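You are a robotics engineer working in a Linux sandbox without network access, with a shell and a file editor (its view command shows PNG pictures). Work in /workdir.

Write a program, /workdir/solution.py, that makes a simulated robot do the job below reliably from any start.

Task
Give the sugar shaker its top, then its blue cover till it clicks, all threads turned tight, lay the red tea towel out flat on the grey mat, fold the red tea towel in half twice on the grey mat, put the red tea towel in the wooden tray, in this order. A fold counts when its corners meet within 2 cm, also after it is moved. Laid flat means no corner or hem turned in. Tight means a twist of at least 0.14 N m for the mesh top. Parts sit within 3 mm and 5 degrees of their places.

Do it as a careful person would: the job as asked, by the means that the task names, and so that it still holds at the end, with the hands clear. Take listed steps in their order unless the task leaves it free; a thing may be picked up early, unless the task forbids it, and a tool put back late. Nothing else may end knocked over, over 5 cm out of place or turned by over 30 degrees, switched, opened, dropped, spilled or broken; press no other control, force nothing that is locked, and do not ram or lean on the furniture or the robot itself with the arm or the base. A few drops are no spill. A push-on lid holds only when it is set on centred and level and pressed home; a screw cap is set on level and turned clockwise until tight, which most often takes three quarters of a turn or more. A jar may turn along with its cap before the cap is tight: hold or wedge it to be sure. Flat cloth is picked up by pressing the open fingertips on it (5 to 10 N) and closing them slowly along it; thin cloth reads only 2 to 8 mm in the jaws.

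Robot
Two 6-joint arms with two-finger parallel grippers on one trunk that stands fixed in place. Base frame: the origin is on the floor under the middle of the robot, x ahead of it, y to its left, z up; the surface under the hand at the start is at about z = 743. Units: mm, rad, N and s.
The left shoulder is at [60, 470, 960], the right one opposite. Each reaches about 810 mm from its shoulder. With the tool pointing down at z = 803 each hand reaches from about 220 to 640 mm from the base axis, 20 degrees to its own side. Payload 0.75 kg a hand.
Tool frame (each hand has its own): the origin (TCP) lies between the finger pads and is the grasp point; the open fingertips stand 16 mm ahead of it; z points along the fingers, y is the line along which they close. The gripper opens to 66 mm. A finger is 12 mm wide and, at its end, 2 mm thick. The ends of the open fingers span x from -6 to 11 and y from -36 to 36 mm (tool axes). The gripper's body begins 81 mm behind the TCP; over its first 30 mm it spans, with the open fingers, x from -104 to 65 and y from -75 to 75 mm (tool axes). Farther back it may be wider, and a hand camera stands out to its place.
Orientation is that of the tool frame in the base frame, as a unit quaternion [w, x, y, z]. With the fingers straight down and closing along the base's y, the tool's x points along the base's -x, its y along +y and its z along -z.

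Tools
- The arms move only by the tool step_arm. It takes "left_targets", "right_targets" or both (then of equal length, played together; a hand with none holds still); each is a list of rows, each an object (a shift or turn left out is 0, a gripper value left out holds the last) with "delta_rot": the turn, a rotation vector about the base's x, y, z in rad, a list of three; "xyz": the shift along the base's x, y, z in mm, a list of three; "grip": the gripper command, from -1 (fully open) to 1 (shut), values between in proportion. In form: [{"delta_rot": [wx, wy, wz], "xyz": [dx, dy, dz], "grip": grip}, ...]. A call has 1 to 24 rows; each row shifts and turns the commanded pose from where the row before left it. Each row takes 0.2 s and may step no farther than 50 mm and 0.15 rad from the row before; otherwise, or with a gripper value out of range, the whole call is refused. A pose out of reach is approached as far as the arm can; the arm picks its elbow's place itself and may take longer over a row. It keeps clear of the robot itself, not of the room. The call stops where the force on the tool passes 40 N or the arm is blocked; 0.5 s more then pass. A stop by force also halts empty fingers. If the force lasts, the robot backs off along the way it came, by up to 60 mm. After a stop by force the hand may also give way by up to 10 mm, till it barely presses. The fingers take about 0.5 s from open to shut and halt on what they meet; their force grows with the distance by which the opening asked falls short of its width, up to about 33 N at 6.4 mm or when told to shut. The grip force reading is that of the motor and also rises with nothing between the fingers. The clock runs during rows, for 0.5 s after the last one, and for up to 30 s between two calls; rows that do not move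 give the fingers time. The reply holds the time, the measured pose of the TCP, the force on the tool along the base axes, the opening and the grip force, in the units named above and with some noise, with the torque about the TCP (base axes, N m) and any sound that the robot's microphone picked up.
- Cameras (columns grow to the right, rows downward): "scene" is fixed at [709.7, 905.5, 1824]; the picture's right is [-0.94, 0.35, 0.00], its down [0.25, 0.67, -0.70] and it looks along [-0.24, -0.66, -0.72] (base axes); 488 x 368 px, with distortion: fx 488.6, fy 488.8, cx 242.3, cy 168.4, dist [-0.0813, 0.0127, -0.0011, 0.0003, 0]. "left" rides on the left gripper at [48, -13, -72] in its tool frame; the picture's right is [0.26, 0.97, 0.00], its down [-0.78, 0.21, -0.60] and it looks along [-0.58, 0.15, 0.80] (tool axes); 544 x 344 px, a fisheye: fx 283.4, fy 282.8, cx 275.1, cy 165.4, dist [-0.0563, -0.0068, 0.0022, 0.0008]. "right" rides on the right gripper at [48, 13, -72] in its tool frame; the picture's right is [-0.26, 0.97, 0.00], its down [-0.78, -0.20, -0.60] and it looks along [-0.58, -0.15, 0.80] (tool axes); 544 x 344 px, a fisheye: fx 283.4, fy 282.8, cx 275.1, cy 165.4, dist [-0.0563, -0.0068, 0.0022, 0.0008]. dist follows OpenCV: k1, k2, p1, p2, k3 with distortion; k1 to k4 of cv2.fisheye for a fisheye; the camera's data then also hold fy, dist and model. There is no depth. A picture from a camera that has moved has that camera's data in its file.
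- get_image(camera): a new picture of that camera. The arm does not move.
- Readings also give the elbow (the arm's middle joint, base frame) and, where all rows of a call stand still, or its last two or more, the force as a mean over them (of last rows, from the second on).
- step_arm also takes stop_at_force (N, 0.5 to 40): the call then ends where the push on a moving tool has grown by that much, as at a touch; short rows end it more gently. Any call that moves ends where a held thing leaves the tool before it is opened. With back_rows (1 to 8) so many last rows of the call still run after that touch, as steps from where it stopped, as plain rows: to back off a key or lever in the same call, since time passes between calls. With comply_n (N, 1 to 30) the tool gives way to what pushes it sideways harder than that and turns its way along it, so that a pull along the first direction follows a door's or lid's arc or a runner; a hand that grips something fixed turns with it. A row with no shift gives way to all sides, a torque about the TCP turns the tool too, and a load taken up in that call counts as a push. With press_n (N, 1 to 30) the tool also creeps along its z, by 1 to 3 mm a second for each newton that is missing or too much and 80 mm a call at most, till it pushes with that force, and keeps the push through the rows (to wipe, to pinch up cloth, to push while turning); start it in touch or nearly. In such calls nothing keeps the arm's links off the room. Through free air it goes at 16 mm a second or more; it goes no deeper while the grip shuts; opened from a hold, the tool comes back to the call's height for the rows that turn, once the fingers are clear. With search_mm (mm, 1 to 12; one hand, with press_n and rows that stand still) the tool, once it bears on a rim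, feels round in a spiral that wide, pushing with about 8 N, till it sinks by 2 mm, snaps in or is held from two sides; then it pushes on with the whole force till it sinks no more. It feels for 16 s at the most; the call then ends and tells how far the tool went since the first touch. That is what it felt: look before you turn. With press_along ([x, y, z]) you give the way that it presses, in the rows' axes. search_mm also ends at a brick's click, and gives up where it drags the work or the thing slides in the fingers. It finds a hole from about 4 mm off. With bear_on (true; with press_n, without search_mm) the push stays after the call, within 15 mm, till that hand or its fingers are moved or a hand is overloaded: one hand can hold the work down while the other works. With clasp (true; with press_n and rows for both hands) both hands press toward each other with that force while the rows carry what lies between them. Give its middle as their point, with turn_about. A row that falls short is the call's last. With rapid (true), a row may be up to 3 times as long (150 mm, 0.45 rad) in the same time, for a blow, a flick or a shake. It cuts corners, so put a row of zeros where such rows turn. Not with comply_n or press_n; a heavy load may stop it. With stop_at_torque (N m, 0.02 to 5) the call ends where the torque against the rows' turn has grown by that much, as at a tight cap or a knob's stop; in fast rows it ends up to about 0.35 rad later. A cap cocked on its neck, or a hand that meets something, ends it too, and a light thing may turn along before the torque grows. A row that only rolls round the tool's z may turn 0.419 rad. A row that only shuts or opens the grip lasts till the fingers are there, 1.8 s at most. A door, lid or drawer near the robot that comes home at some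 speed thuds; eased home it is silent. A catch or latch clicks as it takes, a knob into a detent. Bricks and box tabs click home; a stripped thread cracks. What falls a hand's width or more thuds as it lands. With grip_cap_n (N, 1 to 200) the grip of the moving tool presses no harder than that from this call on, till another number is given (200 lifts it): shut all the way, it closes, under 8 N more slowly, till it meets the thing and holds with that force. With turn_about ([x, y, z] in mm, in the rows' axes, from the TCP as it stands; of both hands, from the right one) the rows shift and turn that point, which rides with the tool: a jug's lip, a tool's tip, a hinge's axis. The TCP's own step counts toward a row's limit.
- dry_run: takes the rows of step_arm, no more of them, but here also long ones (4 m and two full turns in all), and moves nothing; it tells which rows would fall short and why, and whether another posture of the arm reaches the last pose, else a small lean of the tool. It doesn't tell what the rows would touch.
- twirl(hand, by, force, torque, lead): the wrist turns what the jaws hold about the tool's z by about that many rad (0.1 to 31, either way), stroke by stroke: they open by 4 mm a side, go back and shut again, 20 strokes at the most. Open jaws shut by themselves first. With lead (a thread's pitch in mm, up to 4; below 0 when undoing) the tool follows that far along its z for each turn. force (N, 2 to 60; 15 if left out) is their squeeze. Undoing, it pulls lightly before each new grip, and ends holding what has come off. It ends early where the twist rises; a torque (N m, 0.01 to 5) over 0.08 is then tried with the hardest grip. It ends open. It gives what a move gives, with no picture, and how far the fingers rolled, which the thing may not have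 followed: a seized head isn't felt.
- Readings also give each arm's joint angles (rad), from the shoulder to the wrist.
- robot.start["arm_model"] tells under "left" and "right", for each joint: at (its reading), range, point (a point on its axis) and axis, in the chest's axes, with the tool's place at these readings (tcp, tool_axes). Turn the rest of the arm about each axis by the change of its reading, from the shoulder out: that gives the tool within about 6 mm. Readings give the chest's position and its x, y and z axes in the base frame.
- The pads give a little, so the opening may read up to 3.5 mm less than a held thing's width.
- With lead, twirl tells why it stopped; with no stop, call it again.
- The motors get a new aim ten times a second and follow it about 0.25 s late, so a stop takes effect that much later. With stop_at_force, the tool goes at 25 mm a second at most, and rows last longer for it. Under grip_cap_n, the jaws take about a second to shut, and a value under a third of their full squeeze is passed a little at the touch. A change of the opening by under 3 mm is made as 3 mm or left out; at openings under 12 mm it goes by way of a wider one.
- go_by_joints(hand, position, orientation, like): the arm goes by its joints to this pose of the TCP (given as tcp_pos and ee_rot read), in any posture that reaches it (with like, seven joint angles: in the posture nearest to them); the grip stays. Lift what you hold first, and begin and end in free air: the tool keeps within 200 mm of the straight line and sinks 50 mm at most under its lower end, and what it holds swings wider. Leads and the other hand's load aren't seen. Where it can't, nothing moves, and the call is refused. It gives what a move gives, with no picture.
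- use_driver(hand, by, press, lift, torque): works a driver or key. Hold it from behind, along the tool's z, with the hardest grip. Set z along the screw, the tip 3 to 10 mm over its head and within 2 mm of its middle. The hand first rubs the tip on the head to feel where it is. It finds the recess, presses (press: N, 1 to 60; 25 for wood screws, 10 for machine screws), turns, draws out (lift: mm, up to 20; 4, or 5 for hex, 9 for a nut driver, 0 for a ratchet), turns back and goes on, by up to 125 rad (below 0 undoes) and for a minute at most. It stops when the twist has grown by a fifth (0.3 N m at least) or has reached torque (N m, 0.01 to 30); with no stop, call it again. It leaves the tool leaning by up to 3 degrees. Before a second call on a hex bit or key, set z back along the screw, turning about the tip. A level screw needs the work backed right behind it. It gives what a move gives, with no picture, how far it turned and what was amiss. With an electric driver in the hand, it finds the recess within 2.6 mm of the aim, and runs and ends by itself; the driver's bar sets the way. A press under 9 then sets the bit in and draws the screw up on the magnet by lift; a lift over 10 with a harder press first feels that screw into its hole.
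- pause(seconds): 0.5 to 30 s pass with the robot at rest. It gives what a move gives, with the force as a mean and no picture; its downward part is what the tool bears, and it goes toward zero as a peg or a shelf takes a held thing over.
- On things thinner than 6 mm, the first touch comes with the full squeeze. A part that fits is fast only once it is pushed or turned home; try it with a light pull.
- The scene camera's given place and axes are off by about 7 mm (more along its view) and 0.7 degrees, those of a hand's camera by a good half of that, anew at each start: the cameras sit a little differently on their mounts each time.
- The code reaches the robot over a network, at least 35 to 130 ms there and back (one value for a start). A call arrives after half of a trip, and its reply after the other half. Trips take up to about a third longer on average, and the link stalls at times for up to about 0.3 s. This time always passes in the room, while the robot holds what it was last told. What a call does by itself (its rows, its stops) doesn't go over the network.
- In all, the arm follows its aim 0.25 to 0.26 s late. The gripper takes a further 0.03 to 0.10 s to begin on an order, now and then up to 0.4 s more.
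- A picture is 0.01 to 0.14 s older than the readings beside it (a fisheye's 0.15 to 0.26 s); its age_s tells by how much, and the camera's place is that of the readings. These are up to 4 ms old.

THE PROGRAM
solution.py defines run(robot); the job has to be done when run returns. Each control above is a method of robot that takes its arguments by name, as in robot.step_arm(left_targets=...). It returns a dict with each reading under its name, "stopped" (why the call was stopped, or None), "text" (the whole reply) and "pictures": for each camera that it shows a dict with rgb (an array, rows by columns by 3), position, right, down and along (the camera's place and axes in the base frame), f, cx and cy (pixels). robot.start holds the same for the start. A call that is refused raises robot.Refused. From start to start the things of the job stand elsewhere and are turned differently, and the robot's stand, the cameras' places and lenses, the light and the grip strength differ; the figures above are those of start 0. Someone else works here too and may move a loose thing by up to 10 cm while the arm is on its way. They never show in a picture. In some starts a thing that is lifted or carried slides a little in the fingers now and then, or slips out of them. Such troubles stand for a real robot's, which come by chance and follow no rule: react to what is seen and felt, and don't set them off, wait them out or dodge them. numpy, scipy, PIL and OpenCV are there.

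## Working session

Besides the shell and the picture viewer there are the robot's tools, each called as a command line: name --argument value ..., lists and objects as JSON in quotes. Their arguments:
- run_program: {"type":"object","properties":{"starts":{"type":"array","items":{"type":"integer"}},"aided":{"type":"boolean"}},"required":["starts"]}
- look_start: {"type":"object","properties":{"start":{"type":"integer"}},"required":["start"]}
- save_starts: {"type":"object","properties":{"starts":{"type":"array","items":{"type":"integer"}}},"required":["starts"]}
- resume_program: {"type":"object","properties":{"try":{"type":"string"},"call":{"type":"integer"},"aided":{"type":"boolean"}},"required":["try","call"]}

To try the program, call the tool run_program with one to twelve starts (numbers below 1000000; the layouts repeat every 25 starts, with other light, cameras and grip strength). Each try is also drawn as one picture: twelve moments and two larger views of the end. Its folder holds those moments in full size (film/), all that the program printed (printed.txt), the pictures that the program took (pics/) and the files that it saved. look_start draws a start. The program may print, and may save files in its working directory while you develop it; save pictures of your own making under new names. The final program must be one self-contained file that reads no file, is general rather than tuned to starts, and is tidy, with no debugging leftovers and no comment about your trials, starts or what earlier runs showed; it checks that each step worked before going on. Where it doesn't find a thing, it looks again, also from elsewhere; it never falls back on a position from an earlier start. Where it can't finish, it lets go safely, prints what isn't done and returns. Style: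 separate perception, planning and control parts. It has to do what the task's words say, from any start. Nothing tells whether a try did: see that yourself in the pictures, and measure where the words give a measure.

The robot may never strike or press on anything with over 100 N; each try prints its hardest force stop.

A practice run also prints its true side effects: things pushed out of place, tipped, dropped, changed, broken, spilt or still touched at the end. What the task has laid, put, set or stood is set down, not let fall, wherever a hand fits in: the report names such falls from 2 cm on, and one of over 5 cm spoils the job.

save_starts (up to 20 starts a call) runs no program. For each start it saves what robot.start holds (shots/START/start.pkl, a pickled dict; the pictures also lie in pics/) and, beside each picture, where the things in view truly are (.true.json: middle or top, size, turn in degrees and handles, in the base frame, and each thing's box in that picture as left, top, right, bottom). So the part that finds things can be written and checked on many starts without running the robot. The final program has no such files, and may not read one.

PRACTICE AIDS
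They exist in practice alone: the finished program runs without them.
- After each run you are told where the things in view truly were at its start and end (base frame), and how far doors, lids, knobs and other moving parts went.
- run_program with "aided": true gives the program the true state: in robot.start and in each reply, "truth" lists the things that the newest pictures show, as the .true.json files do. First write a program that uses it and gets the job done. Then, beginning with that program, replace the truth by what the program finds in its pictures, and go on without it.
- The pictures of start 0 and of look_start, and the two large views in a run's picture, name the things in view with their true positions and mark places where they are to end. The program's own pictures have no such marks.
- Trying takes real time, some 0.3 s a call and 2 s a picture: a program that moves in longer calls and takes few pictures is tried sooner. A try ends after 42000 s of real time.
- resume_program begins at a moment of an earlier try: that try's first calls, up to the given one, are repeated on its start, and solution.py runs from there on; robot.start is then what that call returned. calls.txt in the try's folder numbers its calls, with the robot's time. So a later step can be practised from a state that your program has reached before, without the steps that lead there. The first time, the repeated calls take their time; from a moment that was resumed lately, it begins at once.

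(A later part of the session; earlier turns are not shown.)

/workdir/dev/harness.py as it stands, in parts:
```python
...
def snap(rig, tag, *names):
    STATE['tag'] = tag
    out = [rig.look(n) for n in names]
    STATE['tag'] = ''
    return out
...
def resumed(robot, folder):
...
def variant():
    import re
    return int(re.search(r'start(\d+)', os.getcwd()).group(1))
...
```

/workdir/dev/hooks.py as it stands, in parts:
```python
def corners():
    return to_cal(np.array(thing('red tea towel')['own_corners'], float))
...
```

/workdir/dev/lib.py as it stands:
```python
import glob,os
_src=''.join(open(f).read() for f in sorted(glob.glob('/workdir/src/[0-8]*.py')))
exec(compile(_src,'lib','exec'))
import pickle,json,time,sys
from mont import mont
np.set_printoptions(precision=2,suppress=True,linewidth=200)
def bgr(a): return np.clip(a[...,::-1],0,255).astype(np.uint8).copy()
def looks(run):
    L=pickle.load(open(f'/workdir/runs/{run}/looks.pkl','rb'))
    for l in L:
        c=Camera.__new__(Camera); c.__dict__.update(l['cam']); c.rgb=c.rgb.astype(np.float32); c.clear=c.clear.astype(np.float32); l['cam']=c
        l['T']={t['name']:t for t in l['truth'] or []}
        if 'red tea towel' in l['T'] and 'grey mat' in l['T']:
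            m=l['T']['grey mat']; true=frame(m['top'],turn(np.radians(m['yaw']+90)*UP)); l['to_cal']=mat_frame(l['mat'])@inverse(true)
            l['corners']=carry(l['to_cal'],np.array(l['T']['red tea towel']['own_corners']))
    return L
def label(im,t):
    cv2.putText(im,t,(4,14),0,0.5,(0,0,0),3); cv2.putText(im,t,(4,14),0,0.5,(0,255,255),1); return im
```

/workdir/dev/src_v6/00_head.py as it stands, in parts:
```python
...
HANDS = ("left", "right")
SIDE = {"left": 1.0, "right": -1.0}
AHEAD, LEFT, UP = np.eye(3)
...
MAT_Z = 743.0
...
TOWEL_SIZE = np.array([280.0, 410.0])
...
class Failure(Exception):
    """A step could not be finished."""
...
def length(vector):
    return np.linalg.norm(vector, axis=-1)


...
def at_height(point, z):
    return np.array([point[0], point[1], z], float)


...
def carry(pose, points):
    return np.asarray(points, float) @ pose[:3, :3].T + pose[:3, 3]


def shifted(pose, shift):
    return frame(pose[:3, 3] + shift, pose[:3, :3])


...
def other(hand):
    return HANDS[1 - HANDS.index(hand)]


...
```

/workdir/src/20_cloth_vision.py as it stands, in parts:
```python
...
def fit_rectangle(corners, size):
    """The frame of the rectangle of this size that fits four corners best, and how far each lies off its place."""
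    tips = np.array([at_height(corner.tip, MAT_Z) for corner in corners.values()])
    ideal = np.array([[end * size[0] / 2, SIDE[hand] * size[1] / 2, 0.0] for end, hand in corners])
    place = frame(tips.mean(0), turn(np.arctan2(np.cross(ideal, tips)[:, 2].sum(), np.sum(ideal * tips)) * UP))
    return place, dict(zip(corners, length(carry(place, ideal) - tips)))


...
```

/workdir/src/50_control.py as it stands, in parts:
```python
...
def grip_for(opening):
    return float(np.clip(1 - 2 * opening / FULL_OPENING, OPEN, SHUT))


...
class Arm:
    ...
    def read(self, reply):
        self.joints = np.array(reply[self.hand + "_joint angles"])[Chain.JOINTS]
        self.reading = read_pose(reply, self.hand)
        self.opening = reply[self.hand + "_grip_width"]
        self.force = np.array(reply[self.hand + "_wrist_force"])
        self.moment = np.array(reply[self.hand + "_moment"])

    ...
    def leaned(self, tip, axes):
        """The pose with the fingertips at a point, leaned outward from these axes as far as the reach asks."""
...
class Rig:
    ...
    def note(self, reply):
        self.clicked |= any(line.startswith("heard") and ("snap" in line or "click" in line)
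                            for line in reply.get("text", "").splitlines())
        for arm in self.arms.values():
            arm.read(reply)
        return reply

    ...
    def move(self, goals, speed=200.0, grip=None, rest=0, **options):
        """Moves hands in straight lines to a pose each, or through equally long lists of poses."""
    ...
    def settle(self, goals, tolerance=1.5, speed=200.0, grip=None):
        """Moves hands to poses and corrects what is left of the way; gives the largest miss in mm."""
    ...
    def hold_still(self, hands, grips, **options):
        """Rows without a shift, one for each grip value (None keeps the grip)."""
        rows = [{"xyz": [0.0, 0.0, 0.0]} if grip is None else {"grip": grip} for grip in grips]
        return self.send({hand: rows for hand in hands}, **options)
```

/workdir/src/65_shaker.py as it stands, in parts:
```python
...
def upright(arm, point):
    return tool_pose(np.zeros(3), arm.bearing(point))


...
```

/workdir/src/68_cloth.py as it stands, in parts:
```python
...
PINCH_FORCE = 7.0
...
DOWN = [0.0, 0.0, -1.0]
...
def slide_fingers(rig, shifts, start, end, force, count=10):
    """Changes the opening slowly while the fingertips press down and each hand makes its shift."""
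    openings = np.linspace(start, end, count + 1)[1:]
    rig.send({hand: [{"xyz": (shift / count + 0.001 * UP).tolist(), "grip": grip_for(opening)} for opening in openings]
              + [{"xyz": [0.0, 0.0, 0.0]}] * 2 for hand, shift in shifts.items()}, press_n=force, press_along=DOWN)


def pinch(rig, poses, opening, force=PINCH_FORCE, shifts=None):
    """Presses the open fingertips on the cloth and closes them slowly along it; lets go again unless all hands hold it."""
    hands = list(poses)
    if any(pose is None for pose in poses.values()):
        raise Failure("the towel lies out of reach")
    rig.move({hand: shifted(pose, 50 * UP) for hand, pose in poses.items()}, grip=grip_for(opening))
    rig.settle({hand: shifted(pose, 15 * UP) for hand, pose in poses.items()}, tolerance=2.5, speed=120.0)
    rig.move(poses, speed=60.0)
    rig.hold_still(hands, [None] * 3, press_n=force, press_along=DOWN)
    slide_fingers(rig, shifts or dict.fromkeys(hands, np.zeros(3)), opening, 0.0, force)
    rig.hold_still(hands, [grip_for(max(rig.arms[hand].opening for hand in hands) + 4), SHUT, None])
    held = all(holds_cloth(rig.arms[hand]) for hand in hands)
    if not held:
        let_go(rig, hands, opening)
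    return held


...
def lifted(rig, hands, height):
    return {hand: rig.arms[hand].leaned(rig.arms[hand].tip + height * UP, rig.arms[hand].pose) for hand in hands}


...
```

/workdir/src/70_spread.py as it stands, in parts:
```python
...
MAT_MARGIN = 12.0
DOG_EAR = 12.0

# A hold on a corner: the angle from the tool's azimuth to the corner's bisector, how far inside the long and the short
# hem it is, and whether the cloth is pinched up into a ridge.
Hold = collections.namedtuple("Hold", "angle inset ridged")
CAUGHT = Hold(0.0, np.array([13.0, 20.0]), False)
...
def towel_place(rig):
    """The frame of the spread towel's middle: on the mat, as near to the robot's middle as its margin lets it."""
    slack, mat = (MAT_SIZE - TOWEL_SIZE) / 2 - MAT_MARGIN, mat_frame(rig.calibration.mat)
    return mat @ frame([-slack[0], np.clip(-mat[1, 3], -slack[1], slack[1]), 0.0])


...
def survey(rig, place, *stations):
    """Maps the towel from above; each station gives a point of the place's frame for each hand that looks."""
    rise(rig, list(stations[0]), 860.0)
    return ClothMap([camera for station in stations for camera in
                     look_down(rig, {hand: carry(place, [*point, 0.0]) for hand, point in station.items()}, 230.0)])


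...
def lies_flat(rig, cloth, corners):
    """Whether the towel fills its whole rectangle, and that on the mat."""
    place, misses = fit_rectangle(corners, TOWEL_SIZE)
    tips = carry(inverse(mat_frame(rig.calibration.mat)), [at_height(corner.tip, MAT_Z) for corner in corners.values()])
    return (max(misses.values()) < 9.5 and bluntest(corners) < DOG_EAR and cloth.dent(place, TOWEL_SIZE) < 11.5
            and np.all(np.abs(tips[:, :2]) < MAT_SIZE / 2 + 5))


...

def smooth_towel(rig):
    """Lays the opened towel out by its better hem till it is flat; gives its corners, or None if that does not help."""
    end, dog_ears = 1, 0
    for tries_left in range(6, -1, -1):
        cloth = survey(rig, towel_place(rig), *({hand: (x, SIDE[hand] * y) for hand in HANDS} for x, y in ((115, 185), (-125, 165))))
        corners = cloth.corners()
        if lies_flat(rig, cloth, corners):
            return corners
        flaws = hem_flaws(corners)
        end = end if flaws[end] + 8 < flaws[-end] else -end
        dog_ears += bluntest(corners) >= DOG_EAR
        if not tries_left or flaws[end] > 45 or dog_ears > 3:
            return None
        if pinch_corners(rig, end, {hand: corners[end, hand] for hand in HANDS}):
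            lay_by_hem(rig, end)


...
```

```bash
cd /workdir; cat src/65_shaker.py
```

```text
# ======================================================================================
# Planning: finding and moving the shaker's parts
# ======================================================================================

CARRY_HEIGHT = 30.0


def foot_at(rig, part, point):
    """The place of the part's foot when it stands at this point of the table or the mat."""
    local = carry(inverse(mat_frame(rig.calibration.mat)), at_height(point, 0))
    return at_height(point, part.level + (MAT_Z if np.all(np.abs(local[:2]) < MAT_SIZE / 2 + 10) else TABLE_Z))


def search_targets(rig, parts, hints):
    """Where to look for a part: the hints, what the scene camera suggests, then the rest of the table."""
    yield from hints
    retire(rig, HANDS)
    scene = rig.look("scene")
    for pair in zip(*(spot_part([scene], part, TABLE_AREA)[:2] for part in (TOP if parts[0] is CAN else parts[0], parts[0]))):
        yield from pair
    for x, y in itertools.product((660.0, 420.0), (-300.0, 300.0, -100.0, 100.0, -500.0, 500.0)):
        yield np.array([x, y, TABLE_Z])


def find_part(rig, parts, hints):
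    """Looks for one of the parts; gives which it is and the place of its foot."""
    searched = []
    for target in search_targets(rig, parts, hints):
        if any(length((target - done)[:2]) < 90 for done in searched):
            continue
        for _ in range(2):
            hand = nearest_hand(rig, target)
            if rig.arms[hand].distance(target) > 830:
                break
            searched.append(target)
            retire(rig, [other(hand)])
            rise(rig, [hand], 890.0)
            match = match_parts([look_down(rig, {hand: target}, 270.0, swing)[0] for swing in (-0.25, 0.25)], parts, target)
            if match is None:
                break
            part, target, sure = match
            if sure:
                return part, foot_at(rig, part, target)
    raise Failure(f"the {parts[0].name} was not found")


def measure_part(cameras, part, foot, spread=(4, 4, 1.5)):
    pose, score = fit_part(cameras, part, foot, spread)
    if score < GOOD_FIT:
        raise Failure(f"the {part.name} is not where it was")
    return pose


def grasp_pose(part, foot, axes):
    """The fingers on both sides of a part, their ends its grip depth below its top."""
    axes = axes[:3, :3]
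    pad, lowest = axes @ [min(5.0, 0.5 + 15 * abs(axes[2, 0])), 0.0, 9.0], (axes @ [10.0, 0.0, 15.5])[2]
    return frame(at_height(foot - pad, foot[2] + part.height - part.grip_depth - lowest), axes)


def holds_part(arm):
    return 50.0 < arm.opening < 58.0


def seat_in_hand(rig, hand, part, seat):
    """The place of a held part's foot in the tool's frame, measured anew, and its tilt."""
    if not holds_part(rig.arms[hand]):
        raise Failure(f"the {part.name} slipped out of the fingers")
    camera, tool = rig.look(hand, hide_arms=False), rig.arms[hand].pose
    pose = measure_part([camera], part, carry(tool, seat), (4, 4, 5, 0.04, 0.04))
    return carry(inverse(tool), pose[:3, 3]), np.arccos(pose[2, 2])


def close_on_part(rig, hand, part, foot, axes):
    """Centres the open fingers on the part between them and shuts them; gives its foot in the tool's frame."""
    arm = rig.arms[hand]
    foot = at_height(measure_part([rig.look(hand)], part, foot)[:3, 3], foot[2])
    if pose_gap(arm.pose, grasp_pose(part, foot, axes))[0] > 2.0:
        rig.settle({hand: grasp_pose(part, foot, axes)}, tolerance=2.0, speed=50.0)
    seat = carry(inverse(arm.pose), foot) * [1, 0, 1]
    rig.hold_still([hand], [SHUT, None])
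    if not holds_part(arm):
        raise Failure(f"the fingers missed the {part.name}")
    return seat


def grip_part(rig, hand, part, foot, axes, roll=0.0):
    """Takes hold of a part after close looks; gives the place of its foot in the tool's frame."""
    back = -axes[:3, 2]
    clear = part.grip_depth / back[2]
    rig.move({hand: shifted(grasp_pose(part, foot, axes), (clear + 70) * back)}, grip=OPEN, speed=240.0)
    if roll:
        rig.roll(hand, roll)
        axes = axes[:3, :3] @ turn(roll * UP)
    rig.move({hand: shifted(grasp_pose(part, foot, axes), (clear + 14) * back)}, speed=120.0, rest=3)
    foot = at_height(measure_part([rig.look(hand)], part, foot)[:3, 3], foot[2])
    pose = grasp_pose(part, foot, axes)
    rig.settle({hand: shifted(pose, (clear + 8) * back)}, speed=60.0)
    rig.move({hand: pose}, speed=60.0, rest=2)
    if pose_gap(rig.arms[hand].pose, pose)[0] > 7:
        raise Failure(f"the fingers did not get round the {part.name}")
    return close_on_part(rig, hand, part, foot, axes)


def holding(axes, seat, foot):
    """The pose with these axes that brings a held part's foot to a place."""
    return frame(foot - axes[:3, :3] @ seat, axes[:3, :3])


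def carry_part(rig, hand, part, route, **options):
    rig.move({hand: route}, **options)
    if not holds_part(rig.arms[hand]):
        raise Failure(f"the {part.name} slipped out of the fingers")


def release_part(rig, hand, part):
    arm = rig.arms[hand]
    rig.hold_still([hand], [OPEN])
    back = -arm.pose[:3, 2]
    rig.move({hand: shifted(arm.pose, (part.grip_depth / back[2] + 20) * back)}, speed=100.0, rest=2)


def set_down(rig, hand, part, seat, foot):
    axes = rig.arms[hand].pose
    rig.move({hand: holding(axes, seat, foot + 8 * UP)}, speed=80.0, rest=1)
    rig.move({hand: holding(axes, seat, foot - 1.5 * UP)}, speed=40.0, rest=2)
    release_part(rig, hand, part)


def carrying_route(rig, arm, part, foot, goal):
    """Three places, round what lies beside the mat, and the tool's axes at them, with the least lean that reaches them all."""
    near, far = sorted((foot, goal), key=lambda place: place[0])
    mat = rig.calibration.mat
    corner = np.array([min(far[0], mat[0] + 160), mat[1] + SIDE[arm.hand] * 205, max(near[2], far[2])])
    if (far[1] - corner[1]) * (near[1] - corner[1]) > 0:
        corner = (near + far) / 2
    for lean in np.arange(0.0, 1.15, 0.05):
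        ends = [arm.bearing(near) + SIDE[arm.hand] * 0.7 * (lean > 0.5), arm.bearing(far)]
        route = [(place, tool_pose(np.zeros(3), azimuth, lean))
                 for place, azimuth in zip((near, corner, far), np.linspace(*ends, 3))]
        if all(arm.reaches(shifted(grasp_pose(part, *station), z * UP)) for station in route for z in (0, 45)):
            return route if near is foot else route[::-1]
    raise Failure(f"the {part.name} is out of reach")


def move_part(rig, part, foot, goal):
    """Carries a part low over the table and sets it down."""
    hand = nearest_hand(rig, max((foot, goal), key=lambda place: abs(place[1])))
    arm = rig.arms[hand]
    retire(rig, [other(hand)])
    rise(rig, [hand], 890.0)
    first, *route = carrying_route(rig, arm, part, foot, goal)
    seat = grip_part(rig, hand, part, *first)
    carry_part(rig, hand, part, shifted(arm.pose, CARRY_HEIGHT * UP), speed=100.0)
    carry_part(rig, hand, part, [holding(axes, seat, place + CARRY_HEIGHT * UP) for place, axes in route], speed=150.0, rest=3)
    set_down(rig, hand, part, seat_in_hand(rig, hand, part, seat)[0], goal)


def put_back(rig):
    """Lowers what a hand still holds onto whatever is under it, lets go and lifts the hands."""
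    for arm in sorted(rig.arms.values(), key=lambda arm: (holds_part(arm), -arm.pose[2, 2])):
        if holds_part(arm) and not holds_part(rig.arms[other(arm.hand)]):
            for _ in range(3):
                before = arm.position[2]
                rig.hold_still([arm.hand], [None] * 12, press_n=5.0, press_along=[0.0, 0.0, -1.0])
                if before - arm.position[2] < 4:
                    break
            rig.move({arm.hand: arm.pose})
        if arm.opening < FULL_OPENING - 3:
            rig.hold_still([arm.hand], [OPEN])
        if arm.position[2] < 890:
            rig.move({arm.hand: shifted(arm.pose, -60 * arm.pose[:3, 2])}, speed=100.0)
    rise(rig, HANDS, 900.0)


def persist(rig, step, tries, recover=put_back):
    """Runs a step until it works; the step is told how many tries have failed."""
    for count in range(tries):
        try:
            return step(count)
        except Failure as failure:
            print("Setback:", failure)
            recover(rig)
            if count == tries - 1:
                raise


def fetch_part(rig, parts, goal, hints=()):
    """Finds one of the parts and stands it at the goal; gives which it is, its foot and where it was found."""
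    found, hints = [], list(hints)

    def step(count):
        if count:
            hints[:0] = [arm.position for arm in rig.arms.values() if abs(arm.position[1]) < 560] + found[-1:]
        part, foot = find_part(rig, parts, hints)
        found.append(foot)
        if length((foot - goal)[:2]) > 12:
            move_part(rig, part, foot, foot_at(rig, part, goal))
            foot = foot_at(rig, part, goal)
        return part, foot, found[0]

    return persist(rig, step, 4)


# ======================================================================================
# Planning: assembling the shaker
# ======================================================================================

WOUND_BACK = -2.75
TIGHT_TORQUE = 0.3
SCREWING_LIFT = 48.0
DRIFT_PER_NEWTON = 0.38


def work_place(rig):
    """A place on the mat that both hands reach from straight above."""
    return np.array([rig.calibration.mat[0] - MAT_SIZE[0] / 2 + 55, 0.0, MAT_Z])


def staging_place(rig, hand):
    mat = rig.calibration.mat
    return np.array([work_place(rig)[0] + 50, np.clip(SIDE[hand] * 150, mat[1] - 195, mat[1] + 195), MAT_Z])


def upright(arm, point):
    return tool_pose(np.zeros(3), arm.bearing(point))


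def return_part(rig, hand, part, seat, foot):
    """Takes a part that is held over the shaker back to where it stood."""
    arm = rig.arms[hand]
    if holds_part(arm):
        high = MAT_Z + COVER_ON_TOP.level + 40
        rig.move({hand: [holding(arm.pose, seat, at_height(place, high)) for place in (carry(arm.pose, seat), foot)]
                  + [holding(arm.pose, seat, foot + CARRY_HEIGHT * UP)]}, speed=150.0)


def set_on(rig, hand, part, foot, base, base_foot, roll=0.0):
    """Takes a part from straight above and sets it centred on the base part; gives its foot in the tool's frame."""
    arm = rig.arms[hand]
    seat = grip_part(rig, hand, part, foot, upright(arm, foot), roll)
    axes, mouth = arm.pose, base_foot + base.height * UP
    sideways = axes[:3, 1] * np.sign(axes[:3, 1] @ (foot - mouth))
    try:
        carry_part(rig, hand, part, holding(axes, seat, at_height(foot, mouth[2] + 30)), speed=150.0)
        cameras = []
        for side in (1, -1):
            carry_part(rig, hand, part, holding(axes, seat, mouth + 35 * UP + 68 * side * sideways - 8 * axes[:3, 0]),
                       speed=150.0, rest=3)
            cameras.append(rig.look(hand))
            cameras[-1].mask(carry(arm.pose, seat) + [32 * level_direction(angle) + z * UP for angle in np.arange(0, 6.2, 0.4)
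                                                      for z in (-3, part.height + 3)])
        mouth = measure_part(cameras, base, base_foot, (8, 8, 1.5))[:3, 3] + base.height * UP
        carry_part(rig, hand, part, holding(axes, seat, mouth + 25 * UP), speed=120.0, rest=3)
        seat, tilt = seat_in_hand(rig, hand, part, seat)
        if tilt > 0.14 or length(seat[:2]) > 5:
            raise Failure(f"the {part.name} slid in the fingers")
    except Failure:
        return_part(rig, hand, part, seat, foot)
        raise
    rig.settle({hand: holding(axes, seat, mouth + 8 * UP)}, tolerance=1.0, speed=60.0)
    rig.move({hand: holding(axes, seat, mouth - 4 * UP)}, speed=30.0)
    return seat


def steady_can(rig, helper, axis):
    """Takes the lifted can from the side; gives the poses by which the hand can leave again."""
    grip = frame(at_height(axis, MAT_Z + SCREWING_LIFT + 36), facing(helper, np.zeros(3), 1.5)[:3, :3])
    grip = shifted(grip, -4 * grip[:3, 2])
    ready = shifted(grip, -85 * grip[:3, 2])
    away = shifted(ready, [0, SIDE[helper] * 60, 110])
    rig.move({helper: [away, ready]}, grip=OPEN, speed=240.0)
    rig.settle({helper: shifted(grip, -50 * grip[:3, 2])}, tolerance=2.0, speed=100.0)
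    rig.move({helper: grip}, speed=80.0)
    rig.hold_still([helper], [SHUT, None])
    return [ready, away]


def screwing_stroke(rig, hand, seat):
    """Takes a new hold of the top and turns it; gives its foot in the tool's frame and whether it is tight."""
    arm = rig.arms[hand]
    foot, place = carry(arm.pose, seat), arm.position
    rig.hold_still([hand], [OPEN])
    rig.roll(hand, WOUND_BACK - arm.joints[5])
    rig.move({hand: frame(place, arm.pose[:3, :3])}, speed=50.0, rest=2)
    foot = measure_part([rig.look(hand, hide_arms=False)], TOP, foot, (3, 3, 5, 0.04, 0.04))[:3, 3]
    rig.settle({hand: grasp_pose(TOP, foot, upright(arm, foot)[:3, :3] @ turn(WOUND_BACK * UP))}, tolerance=2.0, speed=50.0)
    seat = carry(inverse(arm.pose), foot) * [1, 0, 1]
    rig.hold_still([hand], [SHUT, None])
    if not holds_part(arm):
        raise Failure("the fingers missed the mesh top")
    rig.roll(hand, -2 * WOUND_BACK, 0.15, stop_at_torque=TIGHT_TORQUE / 2)
    for _ in range(40):
        if arm.moment[2] > TIGHT_TORQUE or arm.joints[5] > -WOUND_BACK - 0.1:
            break
        rig.roll(hand, 0.03)
    return seat, arm.moment[2] > TIGHT_TORQUE


def screw_on_top(rig, base, foot, hints):
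    """Starts the top on the standing can, lifts both, and turns it tight while the other hand holds the can."""
    hand, helper = "right", "left"
    arm, staging = rig.arms[hand], staging_place(rig, hand)
    if base is CAN:
        seat = set_on(rig, hand, TOP, fetch_part(rig, [TOP], staging, hints)[1], CAN, foot, WOUND_BACK)
    else:
        retire(rig, [helper])
        seat = grip_part(rig, hand, TOP, foot, upright(arm, foot), WOUND_BACK)
    rig.hold_still([hand], [None] * 3, press_n=6.0)
    rig.roll(hand, -2 * WOUND_BACK, 0.25, press_n=6.0)
    carry_part(rig, hand, TOP, shifted(arm.pose, SCREWING_LIFT * UP), speed=80.0, rest=2)
    way_out = steady_can(rig, helper, carry(arm.pose, seat))
    caught, tight = holds_part(rig.arms[helper]), False
    for _ in range(3 * caught):
        seat, tight = screwing_stroke(rig, hand, seat)
        if tight:
            break
    rig.hold_still([helper], [OPEN])
    rig.move({helper: way_out})
    if not caught:
        return_part(rig, hand, TOP, seat, staging)
    if not tight:
        raise Failure("the mesh top did not screw tight")
    foot = foot_at(rig, TOP_ON_CAN, foot)
    set_down(rig, hand, TOP, seat_in_hand(rig, hand, TOP, seat)[0], foot)
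    pose = measure_part([rig.look(hand)], TOP, foot, (4, 4, 5, 0.04, 0.04))
    if pose[2, 3] > foot[2] + 4.5:
        raise Failure("the mesh top does not sit down on the can")
    return foot_at(rig, TOP_ON_CAN, pose[:3, 3])


def press_till_click(rig, hand, foot):
    """Presses the cover's middle with two fingertips, harder and harder, till it is heard to click."""
    arm, face = rig.arms[hand], foot + COVER.height * UP
    axes, outward = upright(arm, face), level_direction(arm.bearing(face))
    rig.settle({hand: tip_pose(face + 12 * UP, axes)}, grip=grip_for(30.0), speed=80.0)
    rig.move({hand: tip_pose(face - UP, axes)}, speed=40.0)
    for force in (10.0, 15.0, 20.0, 25.0, 30.0):
        rows = [{"xyz": (-DRIFT_PER_NEWTON * 5.0 / 2 * outward).tolist()}] * 2 + [{"xyz": [0.0, 0.0, 0.0]}] * 3
        rig.send({hand: rows}, press_n=force)
        if rig.clicked:
            break
    rig.move({hand: arm.pose})
    rig.move({hand: shifted(arm.pose, 25 * UP)}, speed=80.0)
    rig.hold_still([hand], [OPEN])


def click_on_cover(rig, base, foot):
    hand = "left"
    arm = rig.arms[hand]
    if base is TOP_ON_CAN:
        cover = fetch_part(rig, [COVER], staging_place(rig, hand))[1]
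        rig.clicked = False
        seat = set_on(rig, hand, COVER, cover, TOP, foot)
    else:
        retire(rig, [other(hand)])
        rig.clicked = False
        seat = grip_part(rig, hand, COVER._replace(grip_depth=22.0), foot, upright(arm, foot), 1.2)
    rig.hold_still([hand], [None] * 4, press_n=8.0)
    foot = foot_at(rig, COVER_ON_TOP, carry(arm.pose, seat))
    rig.move({hand: arm.pose})
    release_part(rig, hand, COVER)
    if not rig.clicked:
        foot = measure_part([rig.look(hand)], COVER, foot + UP, (4, 4, 5, 0.04, 0.04))[:3, 3]
        press_till_click(rig, hand, foot)
    if not rig.clicked:
        raise Failure("the blue cover did not click")
    return foot_at(rig, COVER_ON_TOP, foot)


def assemble_shaker(rig):
    """Assembles the shaker on the mat and stands it where its can was found."""
    place = work_place(rig)
    _, can, home = fetch_part(rig, [CAN], place)

    def shaker(parts, foot, count):
        """Its uppermost part and that part's foot; after a setback it is looked for and brought back."""
        return fetch_part(rig, parts, place, [place])[:2] if count else (parts[0], foot)

    try:
        top = persist(rig, lambda count: screw_on_top(rig, *shaker([CAN, TOP_ON_CAN], can, count),
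                                                      [staging_place(rig, "right")] * (count > 0) + [home]), 4)
        persist(rig, lambda count: click_on_cover(rig, *shaker([TOP_ON_CAN, COVER_ON_TOP], top, count)), 4)
    finally:
        fetch_part(rig, [COVER_ON_TOP, TOP_ON_CAN, CAN], home, [place])
```

```bash
cd /workdir; cat dev/g.sh dev/b.sh dev/sh2.py dev/tops.py; ls runs | tail -15; cat runs/057_start2/log.txt | grep '>>' | cut -c1-260
```

```text
#!/bin/bash
# g.sh run pattern
cd /workdir; grep -E "${2:->>|closed|capped|Error|STOP|reach|FAIL}" runs/$1/log.txt | sed 's/np.float64//g; s/array//g; s/\.0\b//g' | cut -c1-${3:-260}
#!/bin/bash
# brief log: b.sh run starts...
r=$1; shift
for s in "$@"; do echo "== $s"; /workdir/dev/g.sh ${r}_start$s '>>|STOP' 600 | grep -vE "note\(|lay_diagonal|flaps|put_towel_down|FAILED" | sed -E 's/>> //; s/< //; s/catch_lowest_corner/catch/; s/aim .*lean \[[^]]*\] //; s/tip\[[^]]*\] //g; s/TRUE \[\[.*\]\] \[/[/; s/step_arm .*STOP:stopped in row [0-9]+/STOP/; s/PRINT Setback: /!! /; s/, /,/g; s/^\[([0-9]+) [0-9]+s\]/\1/' | cut -c1-${W:-130}; done
from lib import *
# sh2.py cols scale run:idx,idx ... 
ims=[]
for a in sys.argv[3:]:
    run,sel=a.split(':'); L=looks(run); idx=[]
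    for t in sel.split(','):
        if t.lstrip('-').isdigit(): idx.append(int(t)%len(L))
        elif '..' in t: idx+=list(range(int(t.split('..')[0]),min(int(t.split('..')[1])+1,len(L))))
        else: idx+=[i for i,l in enumerate(L) if l['tag']==t]
    for i in idx:
        l=L[i]; im=bgr(l['cam'].rgb)
        if 'corners' in l:
            for k,u in enumerate(l['cam'].project(l['corners'])):
                if abs(u).max()<2000: cv2.circle(im,tuple(u.round().astype(int)),2,(0,255,0),-1); cv2.putText(im,str(k),tuple(u.round().astype(int)+3),0,0.4,(0,255,0),1)
        ims.append(label(im,f"{run[-7:]} {i} {l['name']} {l['tag']} {l['opening'].get(l['name'],'')}"))
mont(ims,'/workdir/view/a.png',int(sys.argv[1]),float(sys.argv[2]))
from lib import *
# tops.py cols mm_per_px run:k,k  (k-th survey)
def top(group,step,area=None,z=745):
    m=group[0]['mat']; g=Grid(area or (m[0]-200,m[0]+180,m[1]-260,m[1]+270),step); best=np.zeros(g.xy.shape[:2]); im=np.zeros(g.xy.shape[:2]+(3,))
    for l in group:
        a,v=g.view(l['cam'],z); w=v/length(np.dstack([g.xy,np.full(best.shape,z)])-l['cam'].position)
        im[w>best]=a[w>best]; best=np.maximum(best,w)
    im=bgr(im*1.15)
    if 'corners' in group[-1]:
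        for k,u in enumerate(g.cell(group[-1]['corners'])): cv2.circle(im,tuple(u.round().astype(int)),2,(0,255,0),-1); cv2.putText(im,str(k),tuple(u.round().astype(int)+3),0,0.45,(0,255,0),1)
    return im
def groups(L,tag):
    out=[]; prev=-9
    for i,l in enumerate(L):
        if l['tag']==tag:
            if i==prev+1 and len(out[-1])<4: out[-1].append(l)
            else: out.append([l])
            prev=i
    return out
def runs(pat): return [p.split('/')[-1] for p in sorted(glob.glob('/workdir/runs/'+pat),key=lambda p:int(p.split('start')[-1]))]
if __name__=='__main__':
  ims=[]
  for a in sys.argv[3:]:
    pat,sel,tag=(a.split(':')+['',''])[:3]
    for run in runs(pat):
        G=groups(looks(run),tag or 'survey')
        for k in (map(int,sel.split(',')) if sel else range(len(G))):
            if -len(G)<=k<len(G): ims.append(label(top(G[k],float(sys.argv[2])),f'{run} {tag} {k}'))
  mont(ims,'/workdir/view/a.png',int(sys.argv[1]),1.0)
054_start11
055_start11
056_start11
057_start12
057_start13
057_start15
057_start16
057_start17
057_start19
057_start2
057_start21
057_start22
057_start24
057_start5
057_start9
[39 54s] >> < pinch True aim [array([439, 355, 745])] lean [0.0] l:w3.8 tip[439 353 742] c0@72
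[60 88s] >> < catch_lowest_corner span 307 l:w3.5 tip[ 389    0 1210] c2@73 r:w1.2 tip[335  26 926] c0@29
[82 124s] >> < catch_lowest_corner span 482 l:w1.2 tip[392 -44 846] c2@29 r:w1.2 tip[ 390    0 1310] c0@25
[87 138s] >> < flaps {'left': 0.46, 'right': 0.01}
[91 143s] >> < flaps {'left': 0.43, 'right': 0.02}
[101 156s] >> < pinch True aim [array([438, -79, 745])] lean [0.0] l:w1.2 tip[274 226 760] c2@26 r:w2.3 tip[433 -61 745] c1@16
[117 183s] >> SURVEY miss 22 dent 24 [3, 1, 5, 4] [[276.0, 275.0], [373.0, 412.0]] TRUE [[280, -243, 747], [557, -226, 744], [572, 147, 746], [293, 170, 752]] [278, 374, 280, 414] top 761.0 open 0.95 spread 487.6
[125 195s] >> < pinch True aim [array([301, 141, 745]), array([ 289, -215,  745])] lean [0.0, 0.0] l:w2.3 tip[301 120 746] c3@15 r:w2.3 tip[ 287 -195  745] c0@16
[140 218s] >> SURVEY miss 13 dent 13 [6, 2, 1, 2] [[265.0, 279.0], [411.0, 399.0]] TRUE [[273, -239, 748], [553, -233, 744], [543, 179, 744], [276, 163, 749]] [280, 413, 268, 403] top 757.0 open 0.98 spread 498.2
[148 231s] >> < pinch True aim [array([534, 150, 745]), array([ 544, -205,  745])] lean [0.0, 0.0] l:w1.7 tip[539 129 745] c2@18 r:w2.3 tip[ 544 -186  745] c1@13
[161 253s] >> SURVEY miss 13 dent 15 [2, 3, 2, 1] [[270.0, 262.0], [405.0, 408.0]] TRUE [[295, -254, 744], [558, -234, 744], [549, 172, 746], [277, 155, 749]] [264, 407, 273, 411] top 757.0 open 0.96 spread 496.7
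[169 266s] >> < pinch True aim [array([286, 125, 745]), array([ 303, -227,  745])] lean [0.0, 0.0] l:w2.6 tip[286 104 746] c3@20 r:w2.3 tip[ 301 -208  745] c0@19
[184 290s] >> SURVEY miss 24 dent 20 [0, 12, 1, 4] [[267.0, 284.0], [377.0, 401.0]] TRUE [[268, -234, 745], [517, -198, 744], [544, 178, 744], [275, 167, 747]] [251, 378, 269, 402] top 757.0 open 0.97 spread 496.5
[193 308s] >> < pinch True aim [array([286, 139, 745]), array([ 281, -209,  745])] lean [0.0, 0.0] l:w2.6 tip[291 118 746] c3@19 r:w2.0 tip[ 285 -185  745] c0@11
[206 329s] >> SURVEY miss 17 dent 18 [2, 11, 2, 2] [[269.0, 283.0], [387.0, 403.0]] TRUE [[272, -232, 744], [534, -205, 744], [542, 184, 744], [270, 170, 747]] [262, 390, 272, 403] top 757.0 open 0.97 spread 496.5
[214 342s] >> < pinch True aim [array([281, 143, 745]), array([ 283, -206,  745])] lean [0.0, 0.0] l:w2.3 tip[283 121 746] c3@9 r:w2.3 tip[ 283 -186  745] c0@19
[227 363s] >> SURVEY miss 21 dent 21 [1, 11, 3, 0] [[261.0, 285.0], [395.0, 398.0]] TRUE [[276, -242, 744], [541, -208, 744], [541, 186, 744], [281, 163, 747]] [266, 395, 261, 406] top 761.0 open 0.97 spread 504.1
[235 376s] >> < pinch True aim [array([292, 131, 745]), array([ 285, -214,  745])] lean [0.0, 0.0] l:w2.6 tip[299 108 746] c3@9 r:w2.0 tip[ 286 -194  745] c0@17
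[248 397s] >> SURVEY miss 23 dent 15 [2, 12, 4, 0] [[262.0, 285.0], [374.0, 396.0]] TRUE [[276, -242, 744], [542, -202, 744], [528, 154, 744], [275, 162, 748]] [268, 357, 253, 405] top 762.0 open 0.97 spread 470.0
[248 397s] >> < smooth_towel gave up
[256 409s] >> SURVEY miss 35 dent 25 [10, 18, 70, 70] [[220.0, 241.0], [372.0, 397.0]] TRUE [[276, -242, 744], [542, -202, 744], [528, 154, 744], [275, 162, 748]] [268, 357, 253, 405] top 762.0 open 0.97 spread 470.0
[268 425s] >> < pinch False aim [array([ 546, -177,  745])] lean [0.0] 
[278 439s] >> < pinch True aim [array([ 534, -177,  745])] lean [0.0] r:w1.7 tip[ 522 -180  745] c1@3
[297 471s] >> < catch_lowest_corner span 483 l:w1.2 tip[370  16 846] c3@28 r:w1.4 tip[ 388    0 1310] c1@27
[319 502s] >> < catch_lowest_corner span 458 l:w1.2 tip[ 391    0 1315] c3@30 r:w1.7 tip[451   4 873] c1@32
[324 515s] >> < flaps {'left': 0.04, 'right': 0.39}
```

```bash
cd /workdir/dev; python3 tops.py 4 1.3 057_start2:0,1,2,3 057_start17:0,1,2,3
```

```text
(no output)
```

View /workdir/view/a.png

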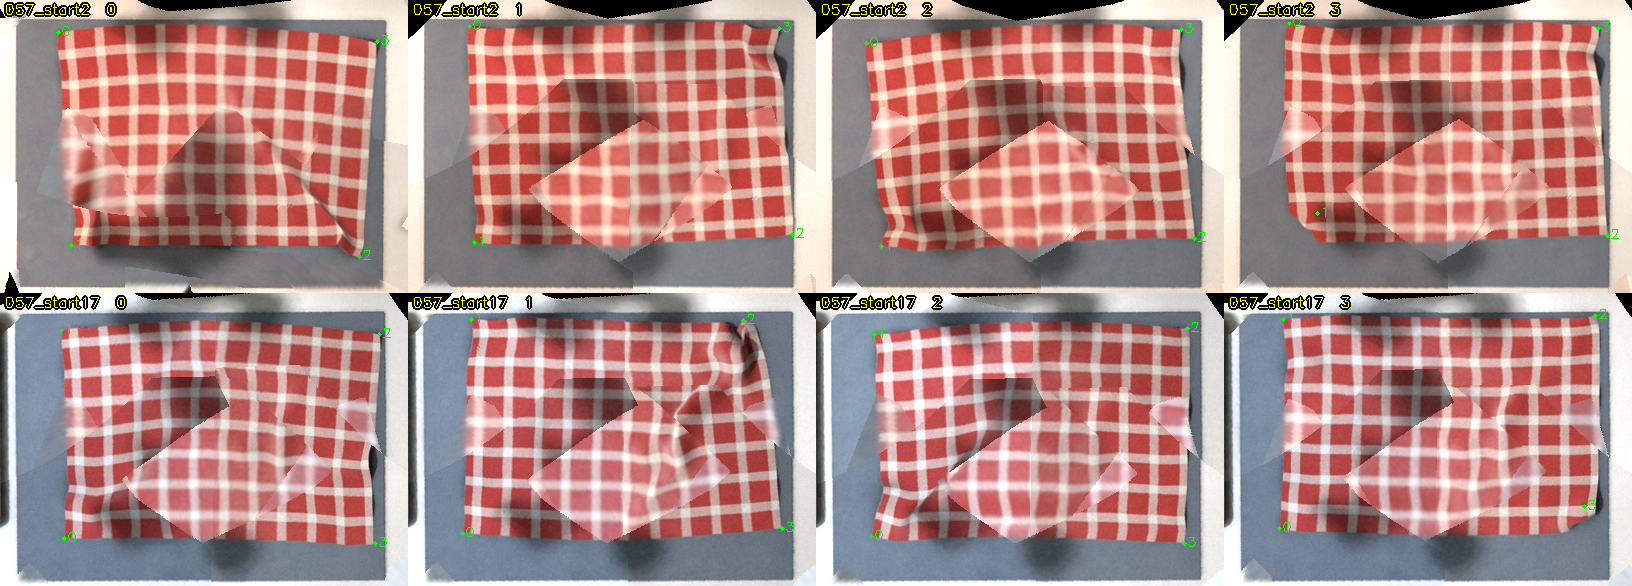

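```bash
cd /workdir; cp -r src dev/src_v7
python3 - <<'E'
import re
p='src/68_cloth.py'; s=open(p).read()
old=s[s.index('def pinch(rig'):s.index('    slide_fingers(rig, shifts or')]
new='''def touch_down(rig, poses, opening, force):
    """Sets the fingertips on the cloth and presses."""
    if any(pose is None for pose in poses.values()):
        raise Failure("the towel lies out of reach")
    rig.move({hand: shifted(pose, 50 * UP) for hand, pose in poses.items()}, grip=grip_for(opening))
    rig.settle({hand: shifted(pose, 15 * UP) for hand, pose in poses.items()}, tolerance=2.5, speed=120.0)
    rig.move(poses, speed=60.0)
    rig.hold_still(list(poses), [None] * 3, press_n=force, press_along=DOWN)


def pinch(rig, poses, opening, force=PINCH_FORCE, shifts=None):
    """Presses the open fingertips on the cloth and closes them slowly along it; lets go again unless all hands hold it."""
    hands = list(poses)
    touch_down(rig, poses, opening, force)
'''
s=s.replace(old,new); open(p,'w').write(s)
p='src/70_spread.py'; s=open(p).read()
s=s.replace('''def smooth_towel(rig):''','''def stretch_diagonal(rig, corners, end):
    """Draws two opposite corners apart under the fingertips: the left one at this end, the right one at the other."""
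    place, poses, shifts = fit_rectangle(corners, TOWEL_SIZE)[0], {}, {}
    for hand, arm in rig.arms.items():
        corner, signs = corners[end * SIDE[hand], hand], np.array([end, 1.0]) * SIDE[hand]
        point = at_height(corner.tip + STRETCH_INSET * corner.inward, MAT_Z + 3)
        poses[hand] = arm.leaned(point, upright(arm, point))
        shifts[hand] = carry(place, [*signs * (TOWEL_SIZE / 2 + OVERDRAW), 0.0]) - at_height(corner.tip, MAT_Z)
    touch_down(rig, poses, 0.0, STRETCH_FORCE)
    slide_fingers(rig, shifts, 0.0, 0.0, STRETCH_FORCE)
    rig.move(lifted(rig, HANDS, 80.0), speed=120.0)


def smooth_towel(rig):''')
s=s.replace('DOG_EAR = 12.0\n','DOG_EAR = 12.0\nSTRETCH_INSET = 22.0\nSTRETCH_FORCE = 3.0\nOVERDRAW = np.array([7.0, 9.0])\n')
open(p,'w').write(s)
E
cat > dev/z1.py <<'E'
LIMIT = 1e9
def full_survey(rig):
    return survey(rig, towel_place(rig), *({hand: (x, SIDE[hand] * y) for hand in HANDS} for x, y in ((115, 185), (-125, 165))))
def experiment(robot):
    rig = resumed(robot, f'057_start{variant()}')
    snap(rig, 'truth', 'scene')
    end = None
    for k in range(4):
        cloth = full_survey(rig); c = cloth.corners()
        note('>> flat?', lies_flat(rig, cloth, c))
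        if k == 3: break
        d = {e: length(c[e, 'left'].tip - c[-e, 'right'].tip) for e in (1, -1)}
        end = min(d, key=d.get) if end is None else -end
        note('>> diagonals', d, end)
        stretch_diagonal(rig, c, end)
E
dev/build.sh hooks z1
```

```text
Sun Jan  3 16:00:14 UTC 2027
```

resume_program --try "057_start2" --call 117 --aided true

```text
start 2: the program ran to its end; ended at 240 s after 48 calls; force stops 0; side effects: none; picture: runs/058_start2/film.png
truly, at the start (base frame, mm): shaker can middle [715.0, -313.0, 781.0], turned -80.0 degrees; mesh top middle [632.0, -450.0, 750.0], turned -73.0 degrees; blue cover middle [704.0, 202.0, 746.0], turned -128.0 degrees; red tea towel middle [428.0, 341.0, 762.0], its own corners [[390.0, 315.0, 742.0], [424.0, 227.0, 741.0], [496.0, 242.0, 770.0], [512.0, 443.0, 741.0]], 26% lying open; grey mat top [443.0, -60.0, 743.0], turned -90.0 degrees; linen tray top [414.0, -475.0, 745.0], turned -89.0 degrees; wooden tray middle [414.0, -475.0, 752.0], turned -89.0 degrees; tea towel middle [68.0, 948.0, 913.0], its own corners [[-46.0, 781.0, 911.0], [-41.0, 783.0, 913.0], [-42.0, 790.0, 914.0], [-42.0, 794.0, 916.0]], 26% lying open
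truly, at the end (base frame, mm): shaker can middle [715.0, -313.0, 781.0], turned -80.0 degrees; mesh top middle [632.0, -450.0, 750.0], turned -73.0 degrees; blue cover middle [704.0, 202.0, 746.0], turned -128.0 degrees; red tea towel middle [432.0, -41.0, 744.0], its own corners [[285.0, -243.0, 749.0], [570.0, -256.0, 745.0], [579.0, 160.0, 744.0], [296.0, 171.0, 751.0]], 100% lying open; grey mat top [443.0, -60.0, 743.0], turned -90.0 degrees; linen tray top [414.0, -475.0, 745.0], turned -89.0 degrees; wooden tray middle [414.0, -475.0, 752.0], turned -89.0 degrees
```

```bash
cd /workdir; dev/g.sh 058_start2 '>>|press_n|STOP|Error' 250; cd dev; python3 tops.py 4 1.3 058_start2
```

```text
[8 189s] >> flat? False
[8 189s] >> diagonals {1: (486.3703578549992), -1: (472.8068877049323)} -1
[13 196s]    . step_arm {'press_n': 3, 'press_along': [0, 0, -1]} [3, 3] 4.4s l p[315.5, 144.6, 762.3] F[-1, 0.6, 7.8] M[0.22, 0.18, 0] w0 g23.6 r p[544.4, -209, 760.8] F[-7.5, -4.3, 4.9] M[-0.02, 0.13, -0.04] w0 g24.3 
[14 200s]    . step_arm {'press_n': 3, 'press_along': [0, 0, -1]} [12, 12] 10.8s l p[306.5, 154.5, 762.1] F[6, -7.1, 7.3] M[0.17, 0.14, -0.05] w0 g23.8 r p[554, -229.2, 760.5] F[7.6, 7.1, 6.5] M[0.01, -0.02, 0] w0 g24.6 
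[22 207s] >> flat? True
[22 207s] >> diagonals {1: (493.0268375048158), -1: (502.21981492171335)} 1
[26 213s]    . step_arm {'press_n': 3, 'press_along': [0, 0, -1]} [3, 3] 3.6s l p[557.8, 144.7, 762.1] F[-12, 8.2, 5.1] M[0.13, 0.13, -0.01] w0 g24.1 r p[306, -216.8, 760.7] F[-0.1, -0.3, 9.4] M[-0.17, 0.13, 0.04] w0 g22.6 
[27 216s]    . step_arm {'press_n': 3, 'press_along': [0, 0, -1]} [12, 12] 9.4s l p[565.7, 147.8, 762] F[-13.6, 7.3, 5.1] M[-0.08, -0.16, 0.06] w0 g24.2 r p[300.6, -223.5, 760.3] F[4.8, 6.5, 6.1] M[-0.04, 0.02, -0.01] w0 g21.8 
[35 224s] >> flat? True
[35 224s] >> diagonals {1: (504.24752850162787), -1: (492.19651959665583)} -1
[39 230s]    . step_arm {'press_n': 3, 'press_along': [0, 0, -1]} [3, 3] 3.1s l p[315.9, 148.4, 762.2] F[-4.6, 4.5, 7.1] M[0.17, 0.16, 0.03] w0 g24.3 r p[555.5, -227.9, 760.6] F[2.6, 1.3, 5.7] M[-0.08, 0.16, 0] w0 g23.8 
[40 233s]    . step_arm {'press_n': 3, 'press_along': [0, 0, -1]} [12, 12] 9.8s l p[311.7, 153.9, 762.2] F[5, -6.3, 6.5] M[0.13, 0.13, 0.02] w0 g23.8 r p[559, -237.4, 760.8] F[-8, -2.9, 4.1] M[0.05, -0.03, -0.03] w0 g23.9 
[48 240s] >> flat? True
```

View /workdir/view/a.png

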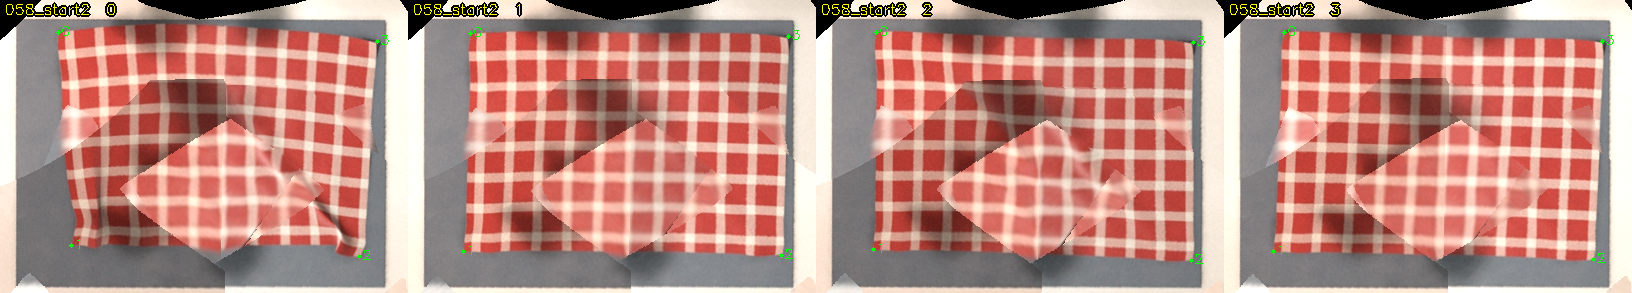

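```bash
cd /workdir; for s in 2 5 9 12 13 15 16 17 19 21 22 24; do grep -m1 'SURVEY miss' runs/057_start$s/log.txt | sed -E 's/TRUE \[\[.*\]\] \[/[/; s/\.0//g' | cut -c1-150 | sed "s/^/$s /"; done; cd dev; python3 tops.py 4 1.3 '057_start*:0'
```

```text
2 [117 183s] >> SURVEY miss 22 dent 24 [3, 1, 5, 4] [[276, 275], [373, 412]] [278, 374, 280, 414] top 761 open 0.95 spread 487.6
5 [116 187s] >> SURVEY miss 5 dent 7 [7, 2, 2, 2] [[273, 275], [408, 412]] [275, 410, 275, 413] top 752 open 1 spread 499.5
9 [115 182s] >> SURVEY miss 11 dent 20 [9, 5, 2, 1] [[272, 279], [408, 396]] [281, 411, 276, 382] top 760 open 0.97 spread 499.7
12 [115 186s] >> SURVEY miss 10 dent 8 [15, 7, 4, 2] [[271, 274], [397, 411]] [275, 412, 262, 395] top 750 open 0.98 spread 496.2
13 [249 407s] >> SURVEY miss 41 dent 30 [1, 6, 2, 1] [[286, 284], [337, 409]] [272, 410, 268, 366] top 775 open 0.93 spread 482.9
15 [113 175s] >> SURVEY miss 2 dent 6 [2, 7, 3, 2] [[280, 277], [410, 411]] [277, 413, 284, 411] top 751 open 1 spread 498.6
16 [116 182s] >> SURVEY miss 53 dent 55 [12, 13, 2, 11] [[231, 177], [397, 410]] [109, 412, 207, 402] top 762 open 0.75 spread 440.9
17 [180 315s] >> SURVEY miss 9 dent 14 [5, 6, 4, 1] [[270, 269], [398, 411]] [270, 413, 272, 404] top 756 open 0.95 spread 492.4
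19 [127 197s] >> SURVEY miss 36 dent 50 [17, 109, 2, 12] [[278, 227], [356, 410]] [192, 413, 272, 379] top 768 open 0.85 spread 466.7
21 [124 195s] >> SURVEY miss 41 dent 45 [28, 12, 1, 1] [[240, 200], [390, 411]] [143, 414, 226, 372] top 768 open 0.8 spread 433.3
22 [116 189s] >> SURVEY miss 38 dent 42 [2, 9, 5, 4] [[236, 261], [361, 409]] [263, 363, 240, 411] top 775 open 0.86 spread 483.2
24 [117 185s] >> SURVEY miss 45 dent 55 [8, 0, 2, 3] [[275, 236], [352, 346]] [236, 361, 277, 284] top 761 open 0.81 spread 415.2
```

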